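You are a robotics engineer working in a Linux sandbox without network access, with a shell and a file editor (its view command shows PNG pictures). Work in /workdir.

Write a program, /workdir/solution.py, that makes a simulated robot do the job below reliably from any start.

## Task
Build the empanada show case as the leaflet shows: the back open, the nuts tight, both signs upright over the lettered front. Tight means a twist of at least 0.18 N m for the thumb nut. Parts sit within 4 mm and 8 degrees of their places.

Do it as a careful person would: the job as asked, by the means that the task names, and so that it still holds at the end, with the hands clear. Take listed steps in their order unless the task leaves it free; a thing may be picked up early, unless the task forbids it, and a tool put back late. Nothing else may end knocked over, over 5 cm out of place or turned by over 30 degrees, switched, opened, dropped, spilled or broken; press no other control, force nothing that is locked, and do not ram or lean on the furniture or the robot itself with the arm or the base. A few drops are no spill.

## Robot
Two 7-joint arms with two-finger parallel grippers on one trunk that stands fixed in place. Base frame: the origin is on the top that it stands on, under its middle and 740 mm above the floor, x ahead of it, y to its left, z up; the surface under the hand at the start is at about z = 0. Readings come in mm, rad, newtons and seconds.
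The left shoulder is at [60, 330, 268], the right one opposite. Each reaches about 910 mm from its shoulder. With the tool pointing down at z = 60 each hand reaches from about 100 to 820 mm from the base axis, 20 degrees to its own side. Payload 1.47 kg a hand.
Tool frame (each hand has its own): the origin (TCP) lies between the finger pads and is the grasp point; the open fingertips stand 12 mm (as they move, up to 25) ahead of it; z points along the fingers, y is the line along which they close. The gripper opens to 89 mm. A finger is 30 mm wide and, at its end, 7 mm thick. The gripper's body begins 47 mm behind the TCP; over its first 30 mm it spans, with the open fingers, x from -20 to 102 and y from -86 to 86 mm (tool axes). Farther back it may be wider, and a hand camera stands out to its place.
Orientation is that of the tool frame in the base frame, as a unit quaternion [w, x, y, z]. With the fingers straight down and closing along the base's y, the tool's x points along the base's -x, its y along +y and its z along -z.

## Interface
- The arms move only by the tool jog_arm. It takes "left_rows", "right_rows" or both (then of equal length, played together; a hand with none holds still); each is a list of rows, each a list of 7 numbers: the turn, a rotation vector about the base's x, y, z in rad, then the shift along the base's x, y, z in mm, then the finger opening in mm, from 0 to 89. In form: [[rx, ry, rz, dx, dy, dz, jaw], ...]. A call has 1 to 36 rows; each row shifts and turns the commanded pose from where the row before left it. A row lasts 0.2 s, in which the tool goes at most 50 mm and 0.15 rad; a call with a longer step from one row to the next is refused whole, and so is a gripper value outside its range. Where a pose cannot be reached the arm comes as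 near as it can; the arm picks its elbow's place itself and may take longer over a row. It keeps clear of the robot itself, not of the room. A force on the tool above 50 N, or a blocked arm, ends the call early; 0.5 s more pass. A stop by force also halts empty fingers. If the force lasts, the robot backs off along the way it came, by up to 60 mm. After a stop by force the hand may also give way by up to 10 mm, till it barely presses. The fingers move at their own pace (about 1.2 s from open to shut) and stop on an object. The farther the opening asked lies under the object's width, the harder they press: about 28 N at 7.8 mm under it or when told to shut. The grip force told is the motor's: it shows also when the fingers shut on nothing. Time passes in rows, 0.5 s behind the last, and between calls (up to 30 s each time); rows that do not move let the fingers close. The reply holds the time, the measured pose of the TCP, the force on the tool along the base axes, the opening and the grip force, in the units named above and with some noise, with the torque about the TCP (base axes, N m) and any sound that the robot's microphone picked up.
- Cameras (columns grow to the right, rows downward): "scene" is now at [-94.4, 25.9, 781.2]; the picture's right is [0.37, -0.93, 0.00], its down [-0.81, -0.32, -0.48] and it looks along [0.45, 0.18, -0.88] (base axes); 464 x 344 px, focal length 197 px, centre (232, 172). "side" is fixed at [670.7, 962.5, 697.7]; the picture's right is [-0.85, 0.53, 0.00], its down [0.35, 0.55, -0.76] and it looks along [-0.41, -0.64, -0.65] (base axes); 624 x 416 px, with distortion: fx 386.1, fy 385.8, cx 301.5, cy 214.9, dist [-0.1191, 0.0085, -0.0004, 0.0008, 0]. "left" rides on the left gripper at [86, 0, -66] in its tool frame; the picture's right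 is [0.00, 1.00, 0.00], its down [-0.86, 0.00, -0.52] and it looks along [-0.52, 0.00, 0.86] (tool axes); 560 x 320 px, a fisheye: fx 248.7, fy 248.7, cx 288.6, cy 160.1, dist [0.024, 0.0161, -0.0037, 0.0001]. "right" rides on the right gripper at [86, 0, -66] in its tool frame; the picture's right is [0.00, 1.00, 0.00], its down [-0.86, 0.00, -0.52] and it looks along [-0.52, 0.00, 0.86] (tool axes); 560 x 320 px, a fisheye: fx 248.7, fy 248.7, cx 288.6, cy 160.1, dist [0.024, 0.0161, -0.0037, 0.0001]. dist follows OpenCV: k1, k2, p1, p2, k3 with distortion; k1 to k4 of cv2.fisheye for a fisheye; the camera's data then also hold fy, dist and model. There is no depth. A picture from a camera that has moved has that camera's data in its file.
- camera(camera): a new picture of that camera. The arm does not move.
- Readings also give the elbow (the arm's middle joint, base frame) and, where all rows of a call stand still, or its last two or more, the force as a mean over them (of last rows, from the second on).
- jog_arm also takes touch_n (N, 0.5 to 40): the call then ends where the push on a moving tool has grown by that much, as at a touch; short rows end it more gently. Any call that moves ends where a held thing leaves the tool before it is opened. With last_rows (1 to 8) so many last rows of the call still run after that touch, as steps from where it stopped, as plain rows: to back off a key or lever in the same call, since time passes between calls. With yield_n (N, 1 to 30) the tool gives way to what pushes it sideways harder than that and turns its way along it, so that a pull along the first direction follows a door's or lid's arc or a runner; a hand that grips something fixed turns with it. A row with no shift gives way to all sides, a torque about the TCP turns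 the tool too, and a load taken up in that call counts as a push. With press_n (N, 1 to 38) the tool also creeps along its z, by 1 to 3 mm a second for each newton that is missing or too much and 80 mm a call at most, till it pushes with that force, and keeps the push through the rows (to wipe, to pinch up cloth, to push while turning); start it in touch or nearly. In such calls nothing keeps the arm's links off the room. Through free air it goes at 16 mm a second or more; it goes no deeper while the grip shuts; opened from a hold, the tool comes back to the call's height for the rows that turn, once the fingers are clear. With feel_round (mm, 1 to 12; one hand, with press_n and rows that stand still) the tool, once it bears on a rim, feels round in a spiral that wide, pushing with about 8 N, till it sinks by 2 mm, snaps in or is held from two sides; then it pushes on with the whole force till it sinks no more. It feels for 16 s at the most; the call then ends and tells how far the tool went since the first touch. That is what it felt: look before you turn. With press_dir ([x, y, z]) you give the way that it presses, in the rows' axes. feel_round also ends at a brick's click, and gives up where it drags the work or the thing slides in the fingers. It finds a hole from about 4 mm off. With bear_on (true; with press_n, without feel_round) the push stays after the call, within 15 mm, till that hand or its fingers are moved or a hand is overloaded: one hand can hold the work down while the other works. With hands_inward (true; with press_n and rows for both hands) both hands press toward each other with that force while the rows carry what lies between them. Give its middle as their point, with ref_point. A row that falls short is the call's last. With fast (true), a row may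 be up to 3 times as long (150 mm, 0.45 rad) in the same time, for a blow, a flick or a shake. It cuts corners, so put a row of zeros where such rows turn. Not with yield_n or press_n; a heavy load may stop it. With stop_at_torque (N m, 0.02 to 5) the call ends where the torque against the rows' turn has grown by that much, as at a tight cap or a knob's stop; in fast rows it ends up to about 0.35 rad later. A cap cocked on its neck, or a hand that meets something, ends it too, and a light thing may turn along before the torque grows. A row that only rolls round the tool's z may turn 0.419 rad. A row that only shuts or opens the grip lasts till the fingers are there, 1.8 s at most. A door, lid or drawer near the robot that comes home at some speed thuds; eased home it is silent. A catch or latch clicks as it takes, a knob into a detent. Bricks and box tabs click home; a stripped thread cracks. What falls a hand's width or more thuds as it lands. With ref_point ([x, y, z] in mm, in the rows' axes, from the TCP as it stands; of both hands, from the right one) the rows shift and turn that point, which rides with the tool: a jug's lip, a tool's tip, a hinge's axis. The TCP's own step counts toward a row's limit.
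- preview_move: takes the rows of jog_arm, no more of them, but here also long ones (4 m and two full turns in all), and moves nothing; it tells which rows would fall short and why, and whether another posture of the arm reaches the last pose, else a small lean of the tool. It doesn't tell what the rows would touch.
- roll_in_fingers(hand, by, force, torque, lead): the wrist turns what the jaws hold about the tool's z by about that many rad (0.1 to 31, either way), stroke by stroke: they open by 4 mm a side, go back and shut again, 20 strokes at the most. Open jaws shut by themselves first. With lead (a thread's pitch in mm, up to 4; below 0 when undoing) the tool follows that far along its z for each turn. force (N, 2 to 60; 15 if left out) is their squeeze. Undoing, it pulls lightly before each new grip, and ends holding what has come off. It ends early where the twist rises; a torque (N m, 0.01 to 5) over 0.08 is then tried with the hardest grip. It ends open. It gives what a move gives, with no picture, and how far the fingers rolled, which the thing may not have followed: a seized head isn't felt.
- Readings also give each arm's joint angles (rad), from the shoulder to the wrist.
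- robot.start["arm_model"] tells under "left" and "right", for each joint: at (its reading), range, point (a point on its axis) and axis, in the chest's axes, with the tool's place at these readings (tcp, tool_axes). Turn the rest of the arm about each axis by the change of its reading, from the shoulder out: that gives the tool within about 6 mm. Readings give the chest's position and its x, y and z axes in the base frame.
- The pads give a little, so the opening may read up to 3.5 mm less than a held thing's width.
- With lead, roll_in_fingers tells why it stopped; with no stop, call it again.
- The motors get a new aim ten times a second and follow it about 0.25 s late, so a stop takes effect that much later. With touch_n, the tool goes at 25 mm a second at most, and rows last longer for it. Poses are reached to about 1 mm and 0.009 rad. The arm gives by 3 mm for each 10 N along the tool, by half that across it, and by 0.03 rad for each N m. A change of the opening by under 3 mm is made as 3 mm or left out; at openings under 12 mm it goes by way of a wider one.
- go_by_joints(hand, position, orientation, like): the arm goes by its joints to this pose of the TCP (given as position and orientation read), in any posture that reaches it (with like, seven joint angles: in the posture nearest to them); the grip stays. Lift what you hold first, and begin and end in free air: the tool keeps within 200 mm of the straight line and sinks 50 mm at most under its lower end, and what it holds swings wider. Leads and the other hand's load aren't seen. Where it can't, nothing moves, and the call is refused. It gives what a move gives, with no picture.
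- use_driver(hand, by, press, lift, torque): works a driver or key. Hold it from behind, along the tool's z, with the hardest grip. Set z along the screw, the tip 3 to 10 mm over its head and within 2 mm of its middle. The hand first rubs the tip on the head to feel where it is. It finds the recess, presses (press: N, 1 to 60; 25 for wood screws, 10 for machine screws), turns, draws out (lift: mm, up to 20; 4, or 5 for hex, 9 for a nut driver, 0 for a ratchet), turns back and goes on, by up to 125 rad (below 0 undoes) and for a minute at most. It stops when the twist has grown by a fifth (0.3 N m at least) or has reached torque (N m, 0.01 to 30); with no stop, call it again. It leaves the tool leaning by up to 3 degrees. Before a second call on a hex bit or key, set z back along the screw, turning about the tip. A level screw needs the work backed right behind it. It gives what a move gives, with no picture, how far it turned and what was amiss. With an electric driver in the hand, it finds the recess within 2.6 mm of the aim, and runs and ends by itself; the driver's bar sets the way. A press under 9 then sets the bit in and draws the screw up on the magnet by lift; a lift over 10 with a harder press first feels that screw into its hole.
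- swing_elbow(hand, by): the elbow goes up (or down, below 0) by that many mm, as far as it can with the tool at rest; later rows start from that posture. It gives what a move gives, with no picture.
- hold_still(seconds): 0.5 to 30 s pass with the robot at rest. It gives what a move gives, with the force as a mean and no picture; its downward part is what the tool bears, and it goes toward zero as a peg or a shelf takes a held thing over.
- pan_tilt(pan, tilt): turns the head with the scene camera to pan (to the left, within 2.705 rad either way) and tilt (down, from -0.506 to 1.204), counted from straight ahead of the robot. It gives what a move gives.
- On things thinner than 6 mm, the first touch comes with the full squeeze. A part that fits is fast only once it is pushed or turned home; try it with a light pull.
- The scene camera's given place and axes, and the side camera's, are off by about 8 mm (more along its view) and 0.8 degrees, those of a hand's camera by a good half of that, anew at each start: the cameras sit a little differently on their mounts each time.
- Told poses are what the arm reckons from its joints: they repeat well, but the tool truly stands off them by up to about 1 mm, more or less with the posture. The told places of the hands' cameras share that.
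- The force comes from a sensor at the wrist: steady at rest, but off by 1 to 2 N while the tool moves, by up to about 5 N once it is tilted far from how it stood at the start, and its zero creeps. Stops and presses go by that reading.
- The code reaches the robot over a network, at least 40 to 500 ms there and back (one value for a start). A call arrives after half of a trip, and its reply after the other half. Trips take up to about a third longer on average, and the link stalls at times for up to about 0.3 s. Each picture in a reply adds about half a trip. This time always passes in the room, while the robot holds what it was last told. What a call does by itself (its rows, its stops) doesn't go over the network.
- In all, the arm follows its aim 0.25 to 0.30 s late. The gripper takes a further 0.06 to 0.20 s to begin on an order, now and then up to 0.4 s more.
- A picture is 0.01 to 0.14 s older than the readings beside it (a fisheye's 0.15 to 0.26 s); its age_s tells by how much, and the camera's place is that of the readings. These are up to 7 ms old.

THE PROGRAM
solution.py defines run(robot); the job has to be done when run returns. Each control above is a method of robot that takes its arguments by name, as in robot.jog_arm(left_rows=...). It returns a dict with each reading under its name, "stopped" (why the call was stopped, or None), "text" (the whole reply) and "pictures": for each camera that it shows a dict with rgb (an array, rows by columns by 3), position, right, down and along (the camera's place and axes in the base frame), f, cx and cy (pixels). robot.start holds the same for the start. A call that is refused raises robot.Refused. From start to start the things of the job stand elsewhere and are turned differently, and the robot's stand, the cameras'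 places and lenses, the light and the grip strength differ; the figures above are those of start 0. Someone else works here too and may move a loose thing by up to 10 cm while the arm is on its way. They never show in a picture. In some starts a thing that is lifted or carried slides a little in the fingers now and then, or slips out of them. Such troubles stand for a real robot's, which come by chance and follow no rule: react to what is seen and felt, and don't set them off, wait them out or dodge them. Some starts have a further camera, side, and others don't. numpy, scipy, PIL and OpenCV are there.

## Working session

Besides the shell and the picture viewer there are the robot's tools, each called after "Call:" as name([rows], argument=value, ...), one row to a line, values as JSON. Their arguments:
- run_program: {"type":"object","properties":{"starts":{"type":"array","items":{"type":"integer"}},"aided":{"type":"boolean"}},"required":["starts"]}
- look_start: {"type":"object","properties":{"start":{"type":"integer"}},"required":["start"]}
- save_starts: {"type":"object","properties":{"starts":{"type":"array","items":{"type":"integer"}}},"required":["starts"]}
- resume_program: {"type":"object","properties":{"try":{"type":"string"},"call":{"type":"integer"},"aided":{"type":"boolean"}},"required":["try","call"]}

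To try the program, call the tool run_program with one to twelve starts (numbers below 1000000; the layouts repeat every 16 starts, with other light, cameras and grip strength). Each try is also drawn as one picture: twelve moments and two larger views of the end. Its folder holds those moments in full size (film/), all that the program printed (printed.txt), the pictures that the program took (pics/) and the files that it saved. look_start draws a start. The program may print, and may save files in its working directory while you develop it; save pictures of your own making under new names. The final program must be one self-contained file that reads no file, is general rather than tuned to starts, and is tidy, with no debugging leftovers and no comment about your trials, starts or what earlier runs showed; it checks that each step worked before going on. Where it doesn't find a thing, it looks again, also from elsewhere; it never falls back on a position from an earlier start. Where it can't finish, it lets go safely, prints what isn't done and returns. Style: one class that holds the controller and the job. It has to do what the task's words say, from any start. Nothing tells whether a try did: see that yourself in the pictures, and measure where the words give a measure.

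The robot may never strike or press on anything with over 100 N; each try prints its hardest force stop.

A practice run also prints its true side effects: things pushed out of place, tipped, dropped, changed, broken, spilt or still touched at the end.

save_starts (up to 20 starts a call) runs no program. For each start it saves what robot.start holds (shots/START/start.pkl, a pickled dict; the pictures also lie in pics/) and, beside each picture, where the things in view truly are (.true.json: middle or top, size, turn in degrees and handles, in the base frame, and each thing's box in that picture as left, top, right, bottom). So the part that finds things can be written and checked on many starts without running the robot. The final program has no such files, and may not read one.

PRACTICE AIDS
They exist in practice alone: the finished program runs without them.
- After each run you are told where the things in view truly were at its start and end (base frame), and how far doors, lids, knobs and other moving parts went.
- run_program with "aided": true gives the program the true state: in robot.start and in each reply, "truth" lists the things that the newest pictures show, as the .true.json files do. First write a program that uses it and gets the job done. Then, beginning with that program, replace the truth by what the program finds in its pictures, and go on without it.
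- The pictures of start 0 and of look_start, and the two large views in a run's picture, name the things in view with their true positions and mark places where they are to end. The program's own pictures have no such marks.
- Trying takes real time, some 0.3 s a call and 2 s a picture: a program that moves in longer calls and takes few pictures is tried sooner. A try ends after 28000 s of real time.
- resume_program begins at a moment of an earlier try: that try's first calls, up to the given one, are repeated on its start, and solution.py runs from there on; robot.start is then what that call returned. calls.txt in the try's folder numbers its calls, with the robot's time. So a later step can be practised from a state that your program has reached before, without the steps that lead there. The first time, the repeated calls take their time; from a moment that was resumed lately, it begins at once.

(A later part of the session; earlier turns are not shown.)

```bash
cd /workdir; head -42 runs/005_start0/printed.txt | cut -c1-420; ls runs/005_start0/pics
```

```text
go 2.6 r [ 300. -550.  380.] err [-0.3  0.1  0.3] [-0.    0.11 -0.46] F [-0.1, -0.1, 0.2] w 88.8 [-0.71 -0.5  -0.02  2.07 -0.01  1.57 -0.72]
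    dq [ 0.03  0.   -0.02 -0.   -0.01  0.    0.02]
go 6.5 l [300. 370. 250.] err [-0.3 -0.2  0. ] [ 0.23 -0.11 -0.11] F [-0.1, 0.2, -0.2] w 88.8 [-0.16 -0.85 -0.    2.65 -0.01  1.33 -0.16]
   TEXT ["stopped in row 16 (left hand): the force on the tool changed by as much as was asked; the commanded pose now lies on the row's line, as far along as the tool got"]
STOPPED stopped in row 16 (left hand): the force on the tool changed by as much as was asked; the commanded pose now lies on the row's line, as far along as the tool got
 12.9 l [300. 370.   0.] err [ 0.3 -0.3 12.2] [ 0.11 -0.11 -0.  ] F [-0.4, 0.2, 0.7] w 88.8 [-0.15 -0.19 -0.01  3.05 -0.01  0.28 -0.15]
touch 14.0 l [300.3 369.7  12.2] err [0. 0. 0.] [0. 0. 0.] F [-0.4, 0.1, 0.8] w 88.8 [-0.15 -0.19 -0.01  3.05 -0.01  0.28 -0.15]
   TEXT ["stopped in row 12 (left hand): the force on the tool changed by as much as was asked; the commanded pose now lies on the row's line, as far along as the tool got"]
STOPPED stopped in row 12 (left hand): the force on the tool changed by as much as was asked; the commanded pose now lies on the row's line, as far along as the tool got
 18.8 l [300. 370.   0.] err [-0.2  0.4 21. ] [-0.    0.11  0.  ] F [0.0, 0.3, 1.1] w 60.0 [-0.15 -0.24 -0.02  3.05 -0.01  0.34 -0.16]
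touch 19.9 l [299.8 370.4  21. ] err [0. 0. 0.] [ 0.   -0.11 -0.  ] F [-0.4, 0.3, 1.0] w 60.0 [-0.15 -0.24 -0.02  3.05 -0.02  0.34 -0.15]
   TEXT ["stopped in row 10 (left hand): the force on the tool changed by as much as was asked; the commanded pose now lies on the row's line, as far along as the tool got"]
STOPPED stopped in row 10 (left hand): the force on the tool changed by as much as was asked; the commanded pose now lies on the row's line, as far along as the tool got
 24.4 l [300. 370.   0.] err [-0.2  0.  24.2] [-0.11  0.    0.  ] F [-0.2, 0.1, 0.7] w 38.0 [-0.15 -0.26 -0.02  3.05 -0.01  0.36 -0.15]
touch 25.5 l [299.8 370.   24.2] err [0.1 0.  0. ] [0.11 0.   0.  ] F [-0.3, 0.0, 0.2] w 38.0 [-0.15 -0.26 -0.02  3.05 -0.01  0.36 -0.15]
   TEXT ["stopped in row 10 (left hand): the force on the tool changed by as much as was asked; the commanded pose now lies on the row's line, as far along as the tool got"]
STOPPED stopped in row 10 (left hand): the force on the tool changed by as much as was asked; the commanded pose now lies on the row's line, as far along as the tool got
 29.9 l [300. 370.   0.] err [ 0.4  0.  25.2] [0. 0. 0.] F [0.0, 0.1, 0.5] w 26.0 [-0.15 -0.27 -0.02  3.05 -0.01  0.36 -0.15]
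touch 31.0 l [300.4 370.   25.2] err [0. 0. 0.] [0.11 0.   0.  ] F [-0.1, 0.2, 0.3] w 26.0 [-0.15 -0.27 -0.02  3.05 -0.02  0.36 -0.15]
   TEXT ["stopped in row 9 (left hand): the force on the tool changed by as much as was asked; the commanded pose now lies on the row's line, as far along as the tool got"]
STOPPED stopped in row 9 (left hand): the force on the tool changed by as much as was asked; the commanded pose now lies on the row's line, as far along as the tool got
 35.4 l [300. 370.   0.] err [-0.2  0.  25.1] [0. 0. 0.] F [-0.4, -0.1, 0.8] w 18.0 [-0.15 -0.27 -0.02  3.05 -0.01  0.36 -0.15]
touch 36.5 l [299.8 370.   25.1] err [0. 0. 0.] [0. 0. 0.] F [-0.4, -0.2, 0.5] w 18.0 [-0.15 -0.27 -0.02  3.05 -0.02  0.36 -0.15]
   TEXT ["stopped in row 10 (left hand): the force on the tool changed by as much as was asked; the commanded pose now lies on the row's line, as far along as the tool got"]
STOPPED stopped in row 10 (left hand): the force on the tool changed by as much as was asked; the commanded pose now lies on the row's line, as far along as the tool got
 40.9 l [300. 370.   0.] err [-0.3 -0.3 24.7] [0. 0. 0.] F [-0.3, 0.1, 0.4] w 4.0 [-0.15 -0.27 -0.02  3.05 -0.02  0.36 -0.15]
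touch 42.0 l [299.7 369.7  24.7] err [0.1 0.  0. ] [0. 0. 0.] F [-0.2, 0.0, 0.3] w 4.0 [-0.15 -0.27 -0.02  3.05 -0.02  0.36 -0.15]
 43.4 l [300. 370.  40.] err [ 0.7  0.  -0.4] [0. 0. 0.] F [0.0, 0.0, -0.3] w 40.0 [-0.15 -0.35 -0.02  3.04 -0.02  0.45 -0.15]
go 45.3 l [330. 370. 250.] err [-0.4 -0.4 -0.1] [ 0.11 -0.11 -0.  ] F [-0.1, -0.1, -0.4] w 40.0 [-0.14 -0.72 -0.01  2.59 -0.01  1.27 -0.14]
PREV [147, 373, 24] {'stopped': None, 'left hand would fall short': 'row 2, 3 (row 2: joint 2, 4 at its end (1 is at the shoulder); short by 59.0 mm and 0.0 rad; no clear posture reaches the last pose from here; it does with the tool turned by [-0.489, 0.175, 0.0] rad about the base axes)'} left hand would fall short: row 2, 3 (row 2: joint 2, 4 at its end (1 is at the shoulder); short by 59.0 mm and 0.0 rad; no clea
PREV [147, 373, 24] {'stopped': None, 'left hand would fall short': 'row 2, 3 (row 2: joint 4 at its end (1 is at the shoulder); short by 8.0 mm and 0.0 rad; no clear posture reaches the last pose from here; it does with the tool turned by [0.227, 0.105, -0.087] rad about the base axes)'} left hand would fall short: row 2, 3 (row 2: joint 4 at its end (1 is at the shoulder); short by 8.0 mm and 0.0 rad; no clear post
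PREV [147, 373, 24] {'stopped': None, 'left hand would fall short': "row 2, 3 (row 2: the arm would meet the robot's body; short by 11.0 mm and 0.0 rad; another posture of the arm reaches the last pose)"} left hand would fall short: row 2, 3 (row 2: the arm would meet the robot's body; short by 11.0 mm and 0.0 rad; another posture of the arm reaches the last pose) 0.55
PREV [160, 291, 24] {'stopped': None, 'left hand would fall short': 'row 2, 3 (row 2: joint 2, 4 at its end (1 is at the shoulder); short by 59.0 mm and 0.0 rad; no clear posture reaches the last pose from here; it does with the tool turned by [0.087, 0.244, 0.0] rad about the base axes)'} left hand would fall short: row 2, 3 (row 2: joint 2, 4 at its end (1 is at the shoulder); short by 59.0 mm and 0.0 rad; no clear
PREV [160, 291, 24] {'stopped': None, 'every row is in reach': ''} every row is in reach 0.44
PREV [160, 291, 24] {'stopped': None, 'every row is in reach': ''} every row is in reach 0.43
PREV [205, 353, 24] {'stopped': None, 'left hand would fall short': 'row 2, 3 (row 2: joint 2, 4 at its end (1 is at the shoulder); short by 12.0 mm and 0.0 rad; another posture of the arm reaches the last pose)'} left hand would fall short: row 2, 3 (row 2: joint 2, 4 at its end (1 is at the shoulder); short by 12.0 mm and 0.0 rad; another posture of the arm reaches the last pose) 0.35
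PREV [205, 353, 24] {'stopped': None, 'every row is in reach': ''} every row is in reach 0.48
PREV [205, 353, 24] {'stopped': None, 'every row is in reach': ''} every row is in reach 0.16
go 49.3 l [100. 750. 380.] err [ 1.2 -0.6  0.3] [ 0.16 -0.16 -0.32] F [-0.3, -0.1, 0.3] w 40.0 [-1.43 -0.18 -0.04  1.8  -0.01  1.52  0.1 ]
    dq [ 0.05 -0.01 -0.04  0.   -0.01 -0.    0.  ]
go 52.5 r [250. 150. 250.] err [-0.7  0.2 -0.3] [-0.    0.11 -0.  ] F [0.0, 0.0, 0.0] w 88.8 [ 1.08  0.14  0.12  1.81 -0.02  1.2   1.21]
    dq [-0.12  0.    0.12 -0.   -0.02  0.    0.01]
000_left.json
000_left.png
000_right.json
000_right.png
000_scene.json
000_scene.png
000_side.json
000_side.png
058_side.json
058_side.png
061_side.json
061_side.png
063_side.json
063_side.png
```

```bash
cd /workdir; ls; echo; cat lib.py; echo ------; cat eng.py; echo ------; cat geo.py; echo -----; cat show.py
```

```text
cal0.pkl
cal0.py
cal1.py
cam.py
eng.py
ex1.py
geo.py
lib.py
mont.py
pics
runs
shots
show.py
solution.py
start0
v

import numpy as np, cv2, pickle, time
from scipy.spatial.transform import Rotation as Rot
np.set_printoptions(precision=2,suppress=True,linewidth=200)
DOWN=np.diag([-1.,1,-1])
def Rz(d): return Rot.from_euler('z',d,degrees=True).as_matrix()
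def Ry(d): return Rot.from_euler('y',d,degrees=True).as_matrix()
def Rx(d): return Rot.from_euler('x',d,degrees=True).as_matrix()
CAMP=np.array([86.,0,-66]); CAMA=np.array([-0.5185,0,0.8551])
class Arm:
    def __init__(s,m,chest):
        s.at=np.array(m['at']); s.pt=np.array(m['point'])+chest; s.ax=np.array(m['axis'],float); s.ax/=np.linalg.norm(s.ax,axis=1)[:,None]
        s.tcp=np.array(m['tcp'])+chest; s.R=np.array(m['tool_axes']).T; s.rng=np.array(m['range'])
    def fk(s,q):
        R=np.eye(3); t=np.zeros(3); P=[];A=[]
        for i in range(7):
            P.append(R@s.pt[i]+t); A.append(R@s.ax[i])
            Q=Rot.from_rotvec(s.ax[i]*(q[i]-s.at[i])).as_matrix()
            t=t+R@(s.pt[i]-Q@s.pt[i]); R=R@Q
        return R@s.tcp+t,R@s.R,np.array(P),np.array(A)
    def ik(s,p,R,j3=0):
        az=np.arctan2(p[1]-s.pt[0][1],p[0]-s.pt[0][0])
        q=np.array([az*s.ax[0][2],0,j3,1.8,0,1.4,0]); free=[0,1,3,4,5,6]
        for it in range(80):
            t,Q,P,A=s.fk(q)
            e=np.r_[(p-t)/300,Rot.from_matrix(R@Q.T).as_rotvec()]
            if it==0: q[6]+=np.arctan2((R@Q.T)[1,0],(R@Q.T)[0,0])*A[6][2]; continue
            if np.linalg.norm(e)<1e-5: break
            J=np.vstack([np.cross(A,t-P).T/300,A.T])[:,free]
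            d=np.linalg.solve(J.T@J+1e-4*np.eye(6),J.T@e); q[free]+=d*min(1,0.4/np.abs(d).max())
        q[6]=(q[6]+np.pi)%(2*np.pi)-np.pi
        return q,np.linalg.norm(e)<1e-3 and (q>s.rng[:,0]).all() and (q<s.rng[:,1]).all()
class Bot:
    def __init__(s,robot):
        s.r=robot; s.last=dict(robot.start); s.jaw={h:min(89,robot.start[h+'_width']) for h in('left','right')}
        s.cmd={h:s.pose(h) for h in('left','right')}
        s.arm={h:Arm(robot.start['arm_model'][h],np.array(robot.start['chest position'])) for h in('left','right')}
    def pose(s,h):
        q=s.last[h+'_orientation']
        return np.array(s.last[h+'_position'],float),Rot.from_quat([q[1],q[2],q[3],q[0]]).as_matrix()
    def up(s,r):
        s.last.update(r)
        extra=[l for l in r['text'].split('\n') if not l.startswith(('left_','right_','chest','time','head','left joints','right joints'))]
        if extra: print('   TEXT',extra)
        return r
    def rep(s,h,tag=''):
        r=s.last; p,R=s.cmd[h]; p1,R1=s.pose(h)
        print(tag,r['time'],h[0],p.round(1),'err',(p1-p).round(1),np.degrees(Rot.from_matrix(R1@R.T).as_rotvec()),'F',r[h+'_ft_force'],'w',r[h+'_width'],np.array(r[h+'_joint angles']))
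    def move(s,h,p=None,R=None,jaw=None,v=45,w=0.14,quiet=False,still=0,**kw):
        p0,R0=s.cmd[h]
        p=p0 if p is None else np.array(p,float); R=R0 if R is None else R
        if jaw is not None: s.jaw[h]=jaw
        d=p-p0; rv=Rot.from_matrix(R@R0.T).as_rotvec()
        n=int(max(1,np.ceil(np.linalg.norm(d)/v),np.ceil(np.linalg.norm(rv)/w)))
        rows=[[*map(float,rv/n),*map(float,d/n),float(s.jaw[h])]]*n+[[0,0,0,0,0,0,float(s.jaw[h])]]*still
        s.cmd[h]=(p,R)
        while rows:
            r=s.up(s.r.jog_arm(**{h+'_rows':rows[:36]},**kw)); rows=rows[36:]
            if r['stopped'] or 'out of reach' in r['text']: print('STOPPED',r['stopped']); s.rep(h); s.cmd[h]=s.pose(h); return False
        if not quiet: s.rep(h)
        return True
    def go(s,h,p,yaw,tilt=0,j3=0):
        R=Rz(yaw)@Ry(-tilt)@DOWN; p=np.array(p,float)
        q,ok=s.arm[h].ik(p,R,j3)
        x=Rot.from_matrix(R).as_quat()
        try: s.up(s.r.go_by_joints(hand=h,position=p.tolist(),orientation=[float(x[3]),*map(float,x[:3])],like=q.tolist()))
        except s.r.Refused as e:
            print('REFUSED',h,p,yaw,tilt,q,ok,e); return False
        s.cmd[h]=(p,R); s.rep(h,'go%s'%('' if ok else '!'))
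        dq=np.array(s.last[h+'_joint angles'])-q
        if abs(dq).max()>0.03: print('    dq',dq)
        return True
    def look(s,h,target,dist,yaw=0,tilt=0,name=None):
        R=Rz(yaw)@Ry(-tilt)@DOWN
        c=np.array(target,float)-dist*(R@CAMA)
        if s.go(h,c-R@CAMP,yaw,tilt): return s.snap(h,name)
    def snap(s,h,name=None):
        r=s.up(s.r.hold_still(seconds=0.5))
        t=s.pose(h)
        r=s.r.camera(camera=h); p=r['pictures'][h]; p['tool']=t; p['joints']=s.last[h+'_joint angles']; p['hand']=h; p['cmd']=s.cmd[h]; p['width']=s.last[h+'_width']
        if name:
            cv2.imwrite(name+'.png',p['rgb'][:,:,::-1]); pickle.dump(p,open(name+'.pkl','wb'))
        return p
------
import numpy as np, cv2, pickle, glob
from scipy.spatial.transform import Rotation as Rot
np.set_printoptions(precision=2,suppress=True,linewidth=200)
def rz(d):
    c,s=np.cos(np.radians(d)),np.sin(np.radians(d)); return np.array([[c,-s,0],[s,c,0],[0,0,1.]])
class View:
    def __init__(s,p):
        s.p=p; s.rgb=p['rgb'].astype(np.float32); R=np.array([p['right'],p['down'],p['along']],float).T
        u,_,v=np.linalg.svd(R); s.R0=u@v; s.c0=np.array(p['position'],float); s.hand=p['hand']; s.set(np.zeros(6))
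    def set(s,d,off=0):
        s.c=s.c0+s.R0@d[:3]+off; s.R=s.R0@cv2.Rodrigues(np.radians(d[3:6]))[0]; return s
    def project(s,P):
        p=s.p; q=(np.asarray(P,float)-s.c)@s.R
        r=np.hypot(q[...,0],q[...,1])+1e-9; th=np.arctan2(r,q[...,2]); k=p['dist']; t2=th*th
        d=th*(1+t2*(k[0]+t2*(k[1]+t2*(k[2]+t2*k[3]))))/r
        return np.stack([p['f']*d*q[...,0]+p['cx'],p['fy']*d*q[...,1]+p['cy']],-1)
    def sample(s,uv,img=None,inter=cv2.INTER_LINEAR):
        uv=uv.astype(np.float32)-OFF
        return cv2.remap(s.rgb if img is None else img,uv[...,0],uv[...,1],inter)
    def plane(s,o,u,v,w,h,st):
        a,b=np.meshgrid((np.arange(int(w/st))+.5)*st-w/2,(np.arange(int(h/st))+.5)*st-h/2)
        return s.sample(s.project(np.array(o,float)+a[...,None]*np.array(u,float)+b[...,None]*np.array(v,float)),inter=cv2.INTER_CUBIC)
    def edges(s,P,T,chan,reach,signed=False):
        uv=s.project(P); t=s.project(P+0.3*T)-uv; t/=np.linalg.norm(t,axis=1)[:,None]+1e-9; n=np.c_[t[:,1],-t[:,0]]
        k=np.arange(-2*reach-3,2*reach+4)*0.5
        im=s.rgb if chan is None else s.rgb@np.array(chan,np.float32)
        pr=sum(s.sample(uv[:,None]+k[None,:,None]*n[:,None]+a*t[:,None],im) for a in(-1,0,1))/3
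        g=(pr[:,4:]+pr[:,3:-1]-pr[:,1:-3]-pr[:,:-4])/3; k=k[2:-2]
        g=np.linalg.norm(g,axis=2) if chan is None else (g if signed else abs(g))
        i=np.argmax((g*np.exp(-0.5*(k/(reach*0.9))**2))[:,1:-1]*((g[:,1:-1]>=g[:,:-2])&(g[:,1:-1]>=g[:,2:])),1)+1; r=np.arange(len(P))
        a,b,c=g[r,i-1],g[r,i],g[r,i+1]
        off=k[i]+0.25*np.clip((a-c)/np.minimum(a-2*b+c,-1e-6),-1,1)
        ok=(b>=a)&(b>=c)&(uv[:,0]>4)&(uv[:,0]<555)&(uv[:,1]>4)&(uv[:,1]<315)&(np.hypot(uv[:,0]-288,uv[:,1]-160)<280)
        ok&=~((uv[:,1]>195)&(abs(abs(uv[:,0]-288)-130)<60))
        return uv+off[:,None]*n,n,b*ok
OFF=0.0
def load(d,pat): return [View(pickle.load(open(f,'rb'))) for f in sorted(glob.glob(f'{d}/{pat}.pkl'))]
def seg(a,b,step=3):
    a,b=np.array(a,float),np.array(b,float); L=np.linalg.norm(b-a); n=max(2,int(round(L/step)))
    return a+((np.arange(n)+.5)/n)[:,None]*(b-a),np.tile((b-a)/L,(n,1))
def circ(c,r,n=32):
    a=np.arange(n)*2*np.pi/n
    return np.array(c,float)+r*np.c_[np.cos(a),np.sin(a),0*a],np.c_[-np.sin(a),np.cos(a),0*a]
def cat(L): return np.vstack([l[0] for l in L]),np.vstack([l[1] for l in L])
def gn(res,x,iters=4,scale=0.5):
    x=np.array(x,float)
    for _ in range(iters):
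        r,pri=res(x); w=np.r_[1/np.sqrt(1+(r/scale)**2),np.ones(len(pri))]; r=np.r_[r,pri]
        J=np.array([(np.concatenate(res(x+1e-3*e))-r)/1e-3 for e in np.eye(len(x))]).T
        A=J*w[:,None]; H=A.T@A+1e-6*np.eye(len(x)); x=x-np.linalg.solve(H,A.T@(r*w))
    return x,res(x)[0],np.sqrt(np.diag(np.linalg.inv(H)))*0.3
def save(name,ims,cols):
    h=max(i.shape[0] for i in ims); w=max(i.shape[1] for i in ims)
    M=np.zeros(((len(ims)+cols-1)//cols*h,cols*w,3),np.uint8)
    for k,i in enumerate(ims): M[(k//cols)*h:(k//cols)*h+i.shape[0],(k%cols)*w:(k%cols)*w+i.shape[1]]=np.clip(i,0,255)
    cv2.imwrite(name,M[:,:,::-1])
def grid(im,w,h,st,major=10,gain=1.0):
    im=np.ascontiguousarray(np.clip(im*gain,0,255).astype(np.uint8))
    for a in np.arange(-(w/2//major)*major,w/2,major):
        for b in np.arange(-(h/2//major)*major,h/2,major):
            cv2.circle(im,(int(round((a+w/2)/st-.5)),int(round((b+h/2)/st-.5))),2 if(a==0 and b==0) else 1,(0,255,255),-1)
    return im
------
from eng import *
cal=pickle.load(open('cal0.pkl','rb'))
def L(name,d='runs/004_start0'):
    v=load(d,name)[0]; return v.set(cal[v.hand])
def ortho(v,pose,o,w,h,st,u=(1,0,0),vv=(0,-1,0),major=10,gain=1.3):
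    R=rz(pose[2]); return grid(v.plane(R@np.array(o,float)+[pose[0],pose[1],0],R@np.array(u,float),R@np.array(vv,float),w,h,st),w,h,st,major,gain)
B=(400.05,195.9,-93.2)
def facing(v,P,w,h,st,major=5,gain=1.3):
    P=np.array(P,float); d=P-v.c; d[2]=0; d/=np.linalg.norm(d)
    return grid(v.plane(P,[d[1],-d[0],0],[0,0,-1],w,h,st),w,h,st,major,gain)
def W(pose,o): return rz(pose[2])@np.array(o,float)+[pose[0],pose[1],0]
RED=(1,-.5,-.5); YEL=(.5,.5,-1); GREY=(.33,.33,.33)
def fit(V,model,x0,reaches=(5,3,2,2),prior=None,off=0.3,thr=4,names=None):
    """model(x,v)-> list of (P,T,chan,signed) with a fixed number of points"""
    n=len(x0); x=np.r_[x0,np.zeros(3*len(V))]; x0=np.array(x0,float)
    for reach in reaches:
        M=[]
        for k,v in enumerate(V):
            v.set(cal[v.hand],x[n+3*k:n+3+3*k]); v.c_fix=v.c.copy()
            m=[v.edges(P,T,ch,reach,sg) for P,T,ch,sg in model(x[:n],v)]
            M.append([np.concatenate(a) for a in zip(*m)])
        def res(x):
            r=[]
            for k,(v,(uv,nn,w)) in enumerate(zip(V,M)):
                v.set(cal[v.hand],x[n+3*k:n+3+3*k]); P=np.vstack([m[0] for m in model(x[:n],v)])
                r.append(((v.project(P)-uv)*nn).sum(1)[w>thr])
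            return np.concatenate(r),np.r_[x[n:]/off,(x[:n]-x0)*(0.01 if prior is None else np.array(prior))]
        x,r,sd=gn(res,x,2,reach/5)
    print(' '.join(f'{a}={b:.2f}({c:.2f})' for a,b,c in zip(names.split(),x,sd)),'| n',len(r),'med',round(np.median(abs(r)),2))
    return x[:n]
def tf(pose,PT,ch=None,sg=False):
    R=rz(pose[2]); return PT[0]@R.T+[pose[0],pose[1],0],PT[1]@R.T,ch,sg
def cs(a,b,n):
    a,b=np.array(a,float),np.array(b,float); return a+((np.arange(n)+.5)/n)[:,None]*(b-a),np.tile((b-a)/np.linalg.norm(b-a),(n,1))
def slab(v,pose,L,Wd,H,m=(6,6),n=(20,40),z0=0,c0=(0,0)):
    c=(v.c_fix-[pose[0],pose[1],0])@rz(pose[2])-[*c0,0]; out=[]
    for sx,sy in((1,0),(-1,0),(0,1),(0,-1)):
        z=z0 if c[0]*sx+c[1]*sy>(L if sx else Wd) else H; e=(Wd-m[0] if sx else L-m[1])
        o=np.array([c0[0]+sx*L,c0[1]+sy*Wd,z]); t=np.array([-sy,sx,0]); out.append(cs(o-t*e,o+t*e,n[0] if sx else n[1]))
    return cat(out)
def draw(v,model,x,sc=3):
    im=cv2.resize(v.p['rgb'],None,fx=sc,fy=sc,interpolation=cv2.INTER_CUBIC)
    for m in model(x,v):
        for u in v.project(m[0]): cv2.circle(im,tuple(int(round(a)) for a in (u+.5)*sc-.5),1,(0,255,255),-1)
    return im[::-1,::-1]
def rect(cx,cy,z,a,b,n=(4,12),m=1.0):
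    return cat([cs((cx+a,cy-b+m,z),(cx+a,cy+b-m,z),n[0]),cs((cx+a-m,cy+b,z),(cx-a+m,cy+b,z),n[1]),cs((cx-a,cy+b-m,z),(cx-a,cy-b+m,z),n[0]),cs((cx-a+m,cy-b,z),(cx+a-m,cy-b,z),n[1])])
def rounded(v,P,T,rho):
    n=np.cross(T,v.c_fix-P); n/=np.linalg.norm(n,axis=1)[:,None]; return P+rho*n
def rslab(v,pose,L,Wd,z0,H,rho,m=(6,6),n=(20,40),bias=0):
    P,T,_,_=tf(pose,slab(v,pose,L-rho,Wd-rho,H-rho,m,n,z0+rho))
    return rounded(v,P,T,(rho+bias*np.linalg.norm(P-v.c_fix,axis=1)/248.7)[:,None]),T
def prof(a,s,d,h,z=128):
    out=[]
    for k in range(4):
        R=rz(90*k)
        for A,Bb,n in(((h,h-1,z),(h,-h+1,z),3),):
            out.append(cs(R@A,R@Bb,n))
    return cat(out)
-----
import sys,cv2,numpy as np
# show.py out cols scale files...   (hand pictures are turned upright)
out,cols,sc=sys.argv[1],int(sys.argv[2]),float(sys.argv[3])
ims=[]
for f in sys.argv[4:]:
    i=cv2.imread(f)
    if i.shape[:2]==(320,560): i=i[::-1,::-1]
    i=cv2.resize(i,None,fx=sc,fy=sc,interpolation=cv2.INTER_CUBIC)
    cv2.putText(i,f.split('/')[-1][:-4],(5,16),0,0.55,(0,255,255),1)
    ims.append(i)
h=max(i.shape[0] for i in ims); w=max(i.shape[1] for i in ims)
M=np.zeros(((len(ims)+cols-1)//cols*h,cols*w,3),np.uint8)
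for k,i in enumerate(ims): M[(k//cols)*h:(k//cols)*h+i.shape[0],(k%cols)*w:(k%cols)*w+i.shape[1]]=i
cv2.imwrite(out,M)
```

```bash
cd /workdir; ls runs runs/*; cat shots/0/pics/000_scene.true.json | head -c 6000; echo; cat cal1.py
```

```text
runs:
002_start0
003_start0
004_start0
005_start0

runs/002_start0:
base0.pkl
base0.png
calls.txt
film
film.png
leaf0.pkl
leaf0.png
leaf1.pkl
leaf1.png
leaf2.pkl
leaf2.png
leaf3.pkl
leaf3.png
leaf4.pkl
leaf4.png
leaf5.pkl
leaf5.png
leaf6.pkl
leaf6.png
pics
posts0.pkl
posts0.png
printed.txt
roof0.pkl
roof0.png
solution.py

runs/003_start0:
calls.txt
film
film.png
jaw0.pkl
jaw0.png
jaw10.pkl
jaw10.png
jaw30.pkl
jaw30.png
jaw60.pkl
jaw60.png
lb0.pkl
lb0.png
lb1.pkl
lb1.png
lb2.pkl
lb2.png
lb3.pkl
lb3.png
lb4.pkl
lb4.png
lb5.pkl
lb5.png
nut0.pkl
nut0.png
nut1.pkl
nut1.png
pane0.pkl
pane0.png
pane1.pkl
pane1.png
pane2.pkl
pane2.png
pane3.pkl
pane3.png
pane4.pkl
pane4.png
pane5.pkl
pane5.png
pics
post0.pkl
post0.png
post1.pkl
post1.png
post2.pkl
post2.png
post3.pkl
post3.png
printed.txt
rb0.pkl
rb0.png
rb1.pkl
rb1.png
rb2.pkl
rb2.png
rb3.pkl
rb3.png
rb4.pkl
rb4.png
rb5.pkl
rb5.png
rb6.pkl
rb6.png
rb7.pkl
rb7.png
rb8.pkl
rb8.png
rb9.pkl
rb9.png
rb_c0.pkl
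rb_c0.png
rb_c1.pkl
rb_c1.png
roof0.pkl
roof0.png
roof1.pkl
roof1.png
roof2.pkl
roof2.png
roof3.pkl
roof3.png
roof4.pkl
roof4.png
sign0.pkl
sign0.png
sign1.pkl
sign1.png
sign2.pkl
sign2.png
sign3.pkl
sign3.png
sign4.pkl
sign4.png
sign5.pkl
sign5.png
solution.py
tray0.pkl
tray0.png
tray1.pkl
tray1.png
tray2.pkl
tray2.png

runs/004_start0:
calls.txt
film
film.png
lb0.pkl
lb0.png
lb1.pkl
lb1.png
lb2.pkl
lb2.png
lb3.pkl
lb3.png
lb4.pkl
lb4.png
lb5.pkl
lb5.png
lb6.pkl
lb6.png
pics
post1.pkl
post1.png
post2.pkl
post2.png
post3.pkl
post3.png
post4.pkl
post4.png
printed.txt
rb0.pkl
rb0.png
rb1.pkl
rb1.png
rb2.pkl
rb2.png
rb4.pkl
rb4.png
rb6.pkl
rb6.png
rb7.pkl
rb7.png
rb8.pkl
rb8.png
rb9.pkl
rb9.png
rb_c0.pkl
rb_c0.png
rb_c1.pkl
rb_c1.png
sign0.pkl
sign0.png
sign1.pkl
sign1.png
sign2.pkl
sign2.png
sign3.pkl
sign3.png
sign4.pkl
sign4.png
solution.py
tray0.pkl
tray0.png
tray1.pkl
tray1.png
tray2.pkl
tray2.png
tray3.pkl
tray3.png

runs/005_start0:
calls.txt
film
film.png
pics
printed.txt
solution.py
{"time_s": 0.0, "things": [{"name": "show case base", "centre": [400.0, 195.0, 84.0], "size": [240.0, 160.0, 167.0], "yaw": -93.0, "tilt": 0, "foot_top_z": [0.0, 167.0], "box": [203, 115, 265, 179]}, {"name": "tea light", "centre": [331.0, 29.0, 8.0], "size": [38.0, 38.0, 16.0], "yaw": -100.0, "tilt": 0, "foot_top_z": [0.0, 16.0], "box": [260, 175, 269, 184]}, {"name": "tea light", "centre": [449.0, 29.0, 8.0], "size": [38.0, 38.0, 16.0], "yaw": -87.0, "tilt": 0, "foot_top_z": [0.0, 16.0], "box": [267, 154, 276, 163]}, {"name": "warming tray", "centre": [391.0, -110.0, 10.0], "size": [150.0, 85.0, 20.0], "yaw": -112.0, "tilt": 0, "foot_top_z": [0.0, 20.0], "box": [279, 162, 318, 196]}, {"name": "slotted post", "centre": [130.0, -38.0, 68.0], "size": [24.0, 24.0, 120.0], "yaw": -79.0, "tilt":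 0, "foot_top_z": [8.0, 128.0], "box": [262, 216, 275, 232]}, {"name": "slotted post", "centre": [141.0, -97.0, 68.0], "size": [24.0, 24.0, 120.0], "yaw": -79.0, "tilt": 0, "foot_top_z": [8.0, 128.0], "box": [278, 219, 293, 235]}, {"name": "slotted post", "centre": [152.0, -156.0, 68.0], "size": [24.0, 24.0, 120.0], "yaw": -79.0, "tilt": 0, "foot_top_z": [8.0, 128.0], "box": [294, 222, 311, 238]}, {"name": "slotted post", "centre": [164.0, -215.0, 68.0], "size": [24.0, 24.0, 120.0], "yaw": -79.0, "tilt": 0, "foot_top_z": [8.0, 128.0], "box": [310, 226, 330, 241]}, {"name": "long pane", "centre": [208.0, 504.0, 67.0], "size": [189.0, 4.0, 118.0], "yaw": -121.0, "tilt": 0, "foot_top_z": [8.0, 126.0]}, {"name": "short pane", "centre": [146.0, 488.0, 67.0], "size": [109.0, 4.0, 118.0], "yaw": -121.0, "tilt": 0, "foot_top_z": [8.0, 126.0]}, {"name": "short pane", "centre": [154.0, 589.0, 67.0], "size": [109.0, 4.0, 118.0], "yaw": -121.0, "tilt": 0, "foot_top_z": [8.0, 126.0]}, {"name": "show case roof", "centre": [456.0, 511.0, 17.0], "size": [240.0, 160.0, 34.0], "yaw": -103.0, "tilt": 0, "foot_top_z": [0.0, 34.0], "box": [152, 110, 209, 151]}, {"name": "black flavour sign", "centre": [189.0, 78.0, 30.0], "size": [56.0, 6.0, 44.0], "yaw": -63.0, "tilt": 0, "foot_top_z": [8.0, 52.0], "box": [236, 199, 250, 205]}, {"name": "yellow flavour sign", "centre": [232.0, 100.0, 30.0], "size": [56.0, 6.0, 44.0], "yaw": -63.0, "tilt": 0, "foot_top_z": [8.0, 52.0], "box": [234, 188, 249, 194]}, {"name": "thumb nut", "centre": [102.0, 246.0, 7.0], "size": [26.0, 26.0, 13.0], "yaw": -112.0, "tilt": 0, "foot_top_z": [0.0, 13.0], "box": [193, 206, 200, 212]}, {"name": "thumb nut", "centre": [252.0, 221.0, 7.0], "size": [26.0, 26.0, 13.0], "yaw": -89.0, "tilt": 0, "foot_top_z": [0.0, 13.0]}]}
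from geo import *
import sys
V=load('runs/004_start0','rb*')+load('runs/004_start0','sign*')+load('runs/004_start0','post*')+load('runs/004_start0','tray*')
kind=['b']*10+['s']*5+['p']*4+['t']*4
names='dx dy dz rx ry rz f bx by byaw z0 H rho bias rodx rody rodr ringx ringz ringR ringr px py pyaw ph pitch nx ny nh n2x n2y tx ty tr t2x t2y'.split()
x0=np.r_[cal['right'],0,400,195.9,-93.2,0,26,2,0,102,62,2.8,28,30,22,2.3,146.96,-125.75,-79.6,3.6,60,252.4,222.2,3,102,246,331.4,29.4,19,449,29]
def model(x,v,k):
    d=dict(zip(names,x)); out=[]
    if k=='b':
        b=x[7:10]; out.append((*rslab(v,b,120,80,d['z0'],d['H'],d['rho'],(32,32),bias=d['bias']),RED,False))
        for sx,sy in((-1,-1),(1,-1),(1,1),(-1,1)):
            P=W(b,(d['rodx']*sx,d['rody']*sy,0)); P,T=cs(P+[0,0,70],P+[0,0,150],15)
            for s in(-1,1): out.append((rounded(v,P,T,s*d['rodr']),T,None,False))
        for s in(-1,1):
            P,T,_,_=tf(b,circ((s*d['ringx'],0,d['ringz']),d['ringR']))
            for e in(-1,1): out.append((rounded(v,P,T,e*d['ringr']),T,(-.3,1,-.7),False))
    if k=='p':
        for j in range(4):
            P,T=prof(0,0,0,d['ph']); out.append(tf(x[21:24],(P+[(j-1.5)*d['pitch'],0,0],T),None))
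    if k in'bs':
        out.append(tf([d['nx'],d['ny'],0],circ((0,0,13),d['nh'],12)))
    if k in'st':
        out.append(tf([d['tx'],d['ty'],0],circ((0,0,16),d['tr'],24)))
    if k in't':
        out.append(tf([d['t2x'],d['t2y'],0],circ((0,0,16),d['tr'],24)))
    return out
n=len(x0); x=np.r_[x0,np.zeros(3*len(V))]; FREEF=float(sys.argv[1])
def setv(v,x,k):
    v.set(x[:6],x[n+3*k:n+3+3*k]); v.p['f']=v.p['fy']=248.7*(1+x[6]/100)
for reach in (3,2,1.5,1.5):
    M=[]
    for k,v in enumerate(V):
        setv(v,x,k); v.c_fix=v.c.copy(); m=[v.edges(P,T,ch,reach,sg) for P,T,ch,sg in model(x[:n],v,kind[k])]; M.append([np.concatenate(a) for a in zip(*m)])
    def res(x):
        r=[]
        for k,(v,(uv,nn,w)) in enumerate(zip(V,M)):
            setv(v,x,k); r.append(((v.project(np.vstack([m[0] for m in model(x[:n],v,kind[k])]))-uv)*nn).sum(1)[w>4])
        return np.concatenate(r),np.r_[x[n:]/0.3,(x[:n]-x0)*0.01,x[6]*FREEF]
    x,r,sd=gn(res,x,1,reach/5)
print(' '.join(f'{a}={b:.2f}({c:.2f})' for a,b,c in zip(names,x,sd)),np.median(abs(r)));print(x[n:].reshape(-1,3).T)
```

```bash
cd /workdir; python show.py v/a.png 3 1.0 runs/005_start0/pics/058_side.png runs/005_start0/pics/061_side.png runs/005_start0/pics/063_side.png; sed -n 40,200p runs/005_start0/printed.txt | cut -c1-260; python show.py v/b.png 3 1.0 runs/004_start0/rb0.png runs/004_start0/rb_c0.png runs/004_start0/sign0.png runs/004_start0/post1.png runs/004_start0/tray0.png runs/003_start0/pane0.png runs/003_start0/roof0.png runs/003_start0/nut0.png runs/003_start0/jaw30.png
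```

```text
    dq [ 0.05 -0.01 -0.04  0.   -0.01 -0.    0.  ]
go 52.5 r [250. 150. 250.] err [-0.7  0.2 -0.3] [-0.    0.11 -0.  ] F [0.0, 0.0, 0.0] w 88.8 [ 1.08  0.14  0.12  1.81 -0.02  1.2   1.21]
    dq [-0.12  0.    0.12 -0.   -0.02  0.    0.01]
PREV [102, 246, 24] {'stopped': None, 'right hand would fall short': 'row 2 (row 2: the arm would meet the other arm; short by 93.0 mm and 0.0 rad; no clear posture reaches the last pose from here)'} right hand would fall short: row 2 (row 2: the arm would mee
PREV [102, 246, 24] {'stopped': None, 'right hand would fall short': 'row 2 (row 2: the arm would meet the other arm; short by 93.0 mm and 0.0 rad; no clear posture reaches the last pose from here)'} right hand would fall short: row 2 (row 2: the arm would mee
PREV [102, 246, 24] {'stopped': None, 'right hand would fall short': 'row 2 (row 2: the arm would meet the other arm; short by 91.0 mm and 0.0 rad; no clear posture reaches the last pose from here; it does with the tool turned by [0.367, 0.367, 0.0] rad about 
PREV [62, 245, 24] {'stopped': None, 'right hand would fall short': 'row 1, 2 (row 1: the arm would meet the other arm; short by 21.0 mm and 0.157 rad; no clear posture reaches the last pose from here)'} right hand would fall short: row 1, 2 (row 1: the arm wo
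PREV [62, 245, 24] {'stopped': None, 'right hand would fall short': "row 2 (row 2: the arm would meet the robot's body; short by 99.0 mm and 0.0 rad; no clear posture reaches the last pose from here)"} right hand would fall short: row 2 (row 2: the arm would m
PREV [62, 245, 24] {'stopped': None, 'right hand would fall short': 'row 2 (row 2: the arm would meet the other arm; short by 72.0 mm and 0.0 rad; no clear posture reaches the last pose from here; it does with the tool turned by [0.367, 0.367, 0.0] rad about t
PREV [160, 291, 24] {'stopped': None, 'right hand would fall short': 'row 1, 2 (row 1: the arm would meet the other arm; short by 15.0 mm and 0.14 rad; no clear posture reaches the last pose from here)'} right hand would fall short: row 1, 2 (row 1: the arm wo
PREV [160, 291, 24] {'stopped': None, 'right hand would fall short': 'row 1, 2 (row 1: the arm would meet the other arm; short by 16.0 mm and 0.0 rad; no clear posture reaches the last pose from here; it does with the tool turned by [0.192, 0.192, 0.0] rad abo
PREV [160, 291, 24] {'stopped': None, 'right hand would fall short': 'row 1, 2 (row 1: the arm would meet the other arm; short by 14.0 mm and 0.122 rad; no clear posture reaches the last pose from here)'} right hand would fall short: row 1, 2 (row 1: the arm w
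PREV [205, 353, 24] {'stopped': None, 'right hand would fall short': 'row 1, 2 (row 1: the arm would meet the other arm; short by 101.0 mm and 0.768 rad; no clear posture reaches the last pose from here; it does with the tool turned by [0.367, 0.367, 0.0] rad 
PREV [205, 353, 24] {'stopped': None, 'right hand would fall short': 'row 1, 2 (row 1: the arm would meet the other arm; short by 34.0 mm and 0.0 rad; no clear posture reaches the last pose from here; it does with the tool turned by [0.192, 0.192, 0.0] rad abo
PREV [205, 353, 24] {'stopped': None, 'right hand would fall short': 'row 1, 2 (row 1: the arm would meet the other arm; short by 6.0 mm and 0.052 rad; no clear posture reaches the last pose from here; it does with the tool turned by [0.367, 0.367, 0.0] rad ab
dict_keys(['at', 'range', 'point', 'axis', 'slides', 'tcp', 'tool_axes']) ['Refused', 'start']
go 57.2 r [ 330. -200.  300.] err [ 0.1 -0.2 -0.1] [-0.16  0.16 -0.  ] F [-0.1, 0.2, 0.1] w 88.8 [ 0.45 -0.62 -0.    2.38 -0.    1.38 -1.12]
go 58.9 l [420. 620. 300.] err [ 1.8 -1.1 -1.1] [-0.02  0.26 -0.1 ] F [-0.2, 0.0, -0.1] w 40.0 [-0.7  -0.05  0.02  1.9  -0.    1.3   0.37]
 63.9 l [420. 620. 300.] err [ 0.   0.1 -0.4] [-0.11  0.03 -0.02] F [0.0, -0.2, 0.1] w 88.8 [-0.71 -0.06  0.03  1.9   0.    1.3   1.94]
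 66.7 l [420. 620. 300.] err [ 0.1  0.  -0.4] [-0.11  0.03 -0.02] F [0.0, -0.1, 0.2] w 26.0 [-0.71 -0.06  0.03  1.9   0.    1.3   1.94]
```

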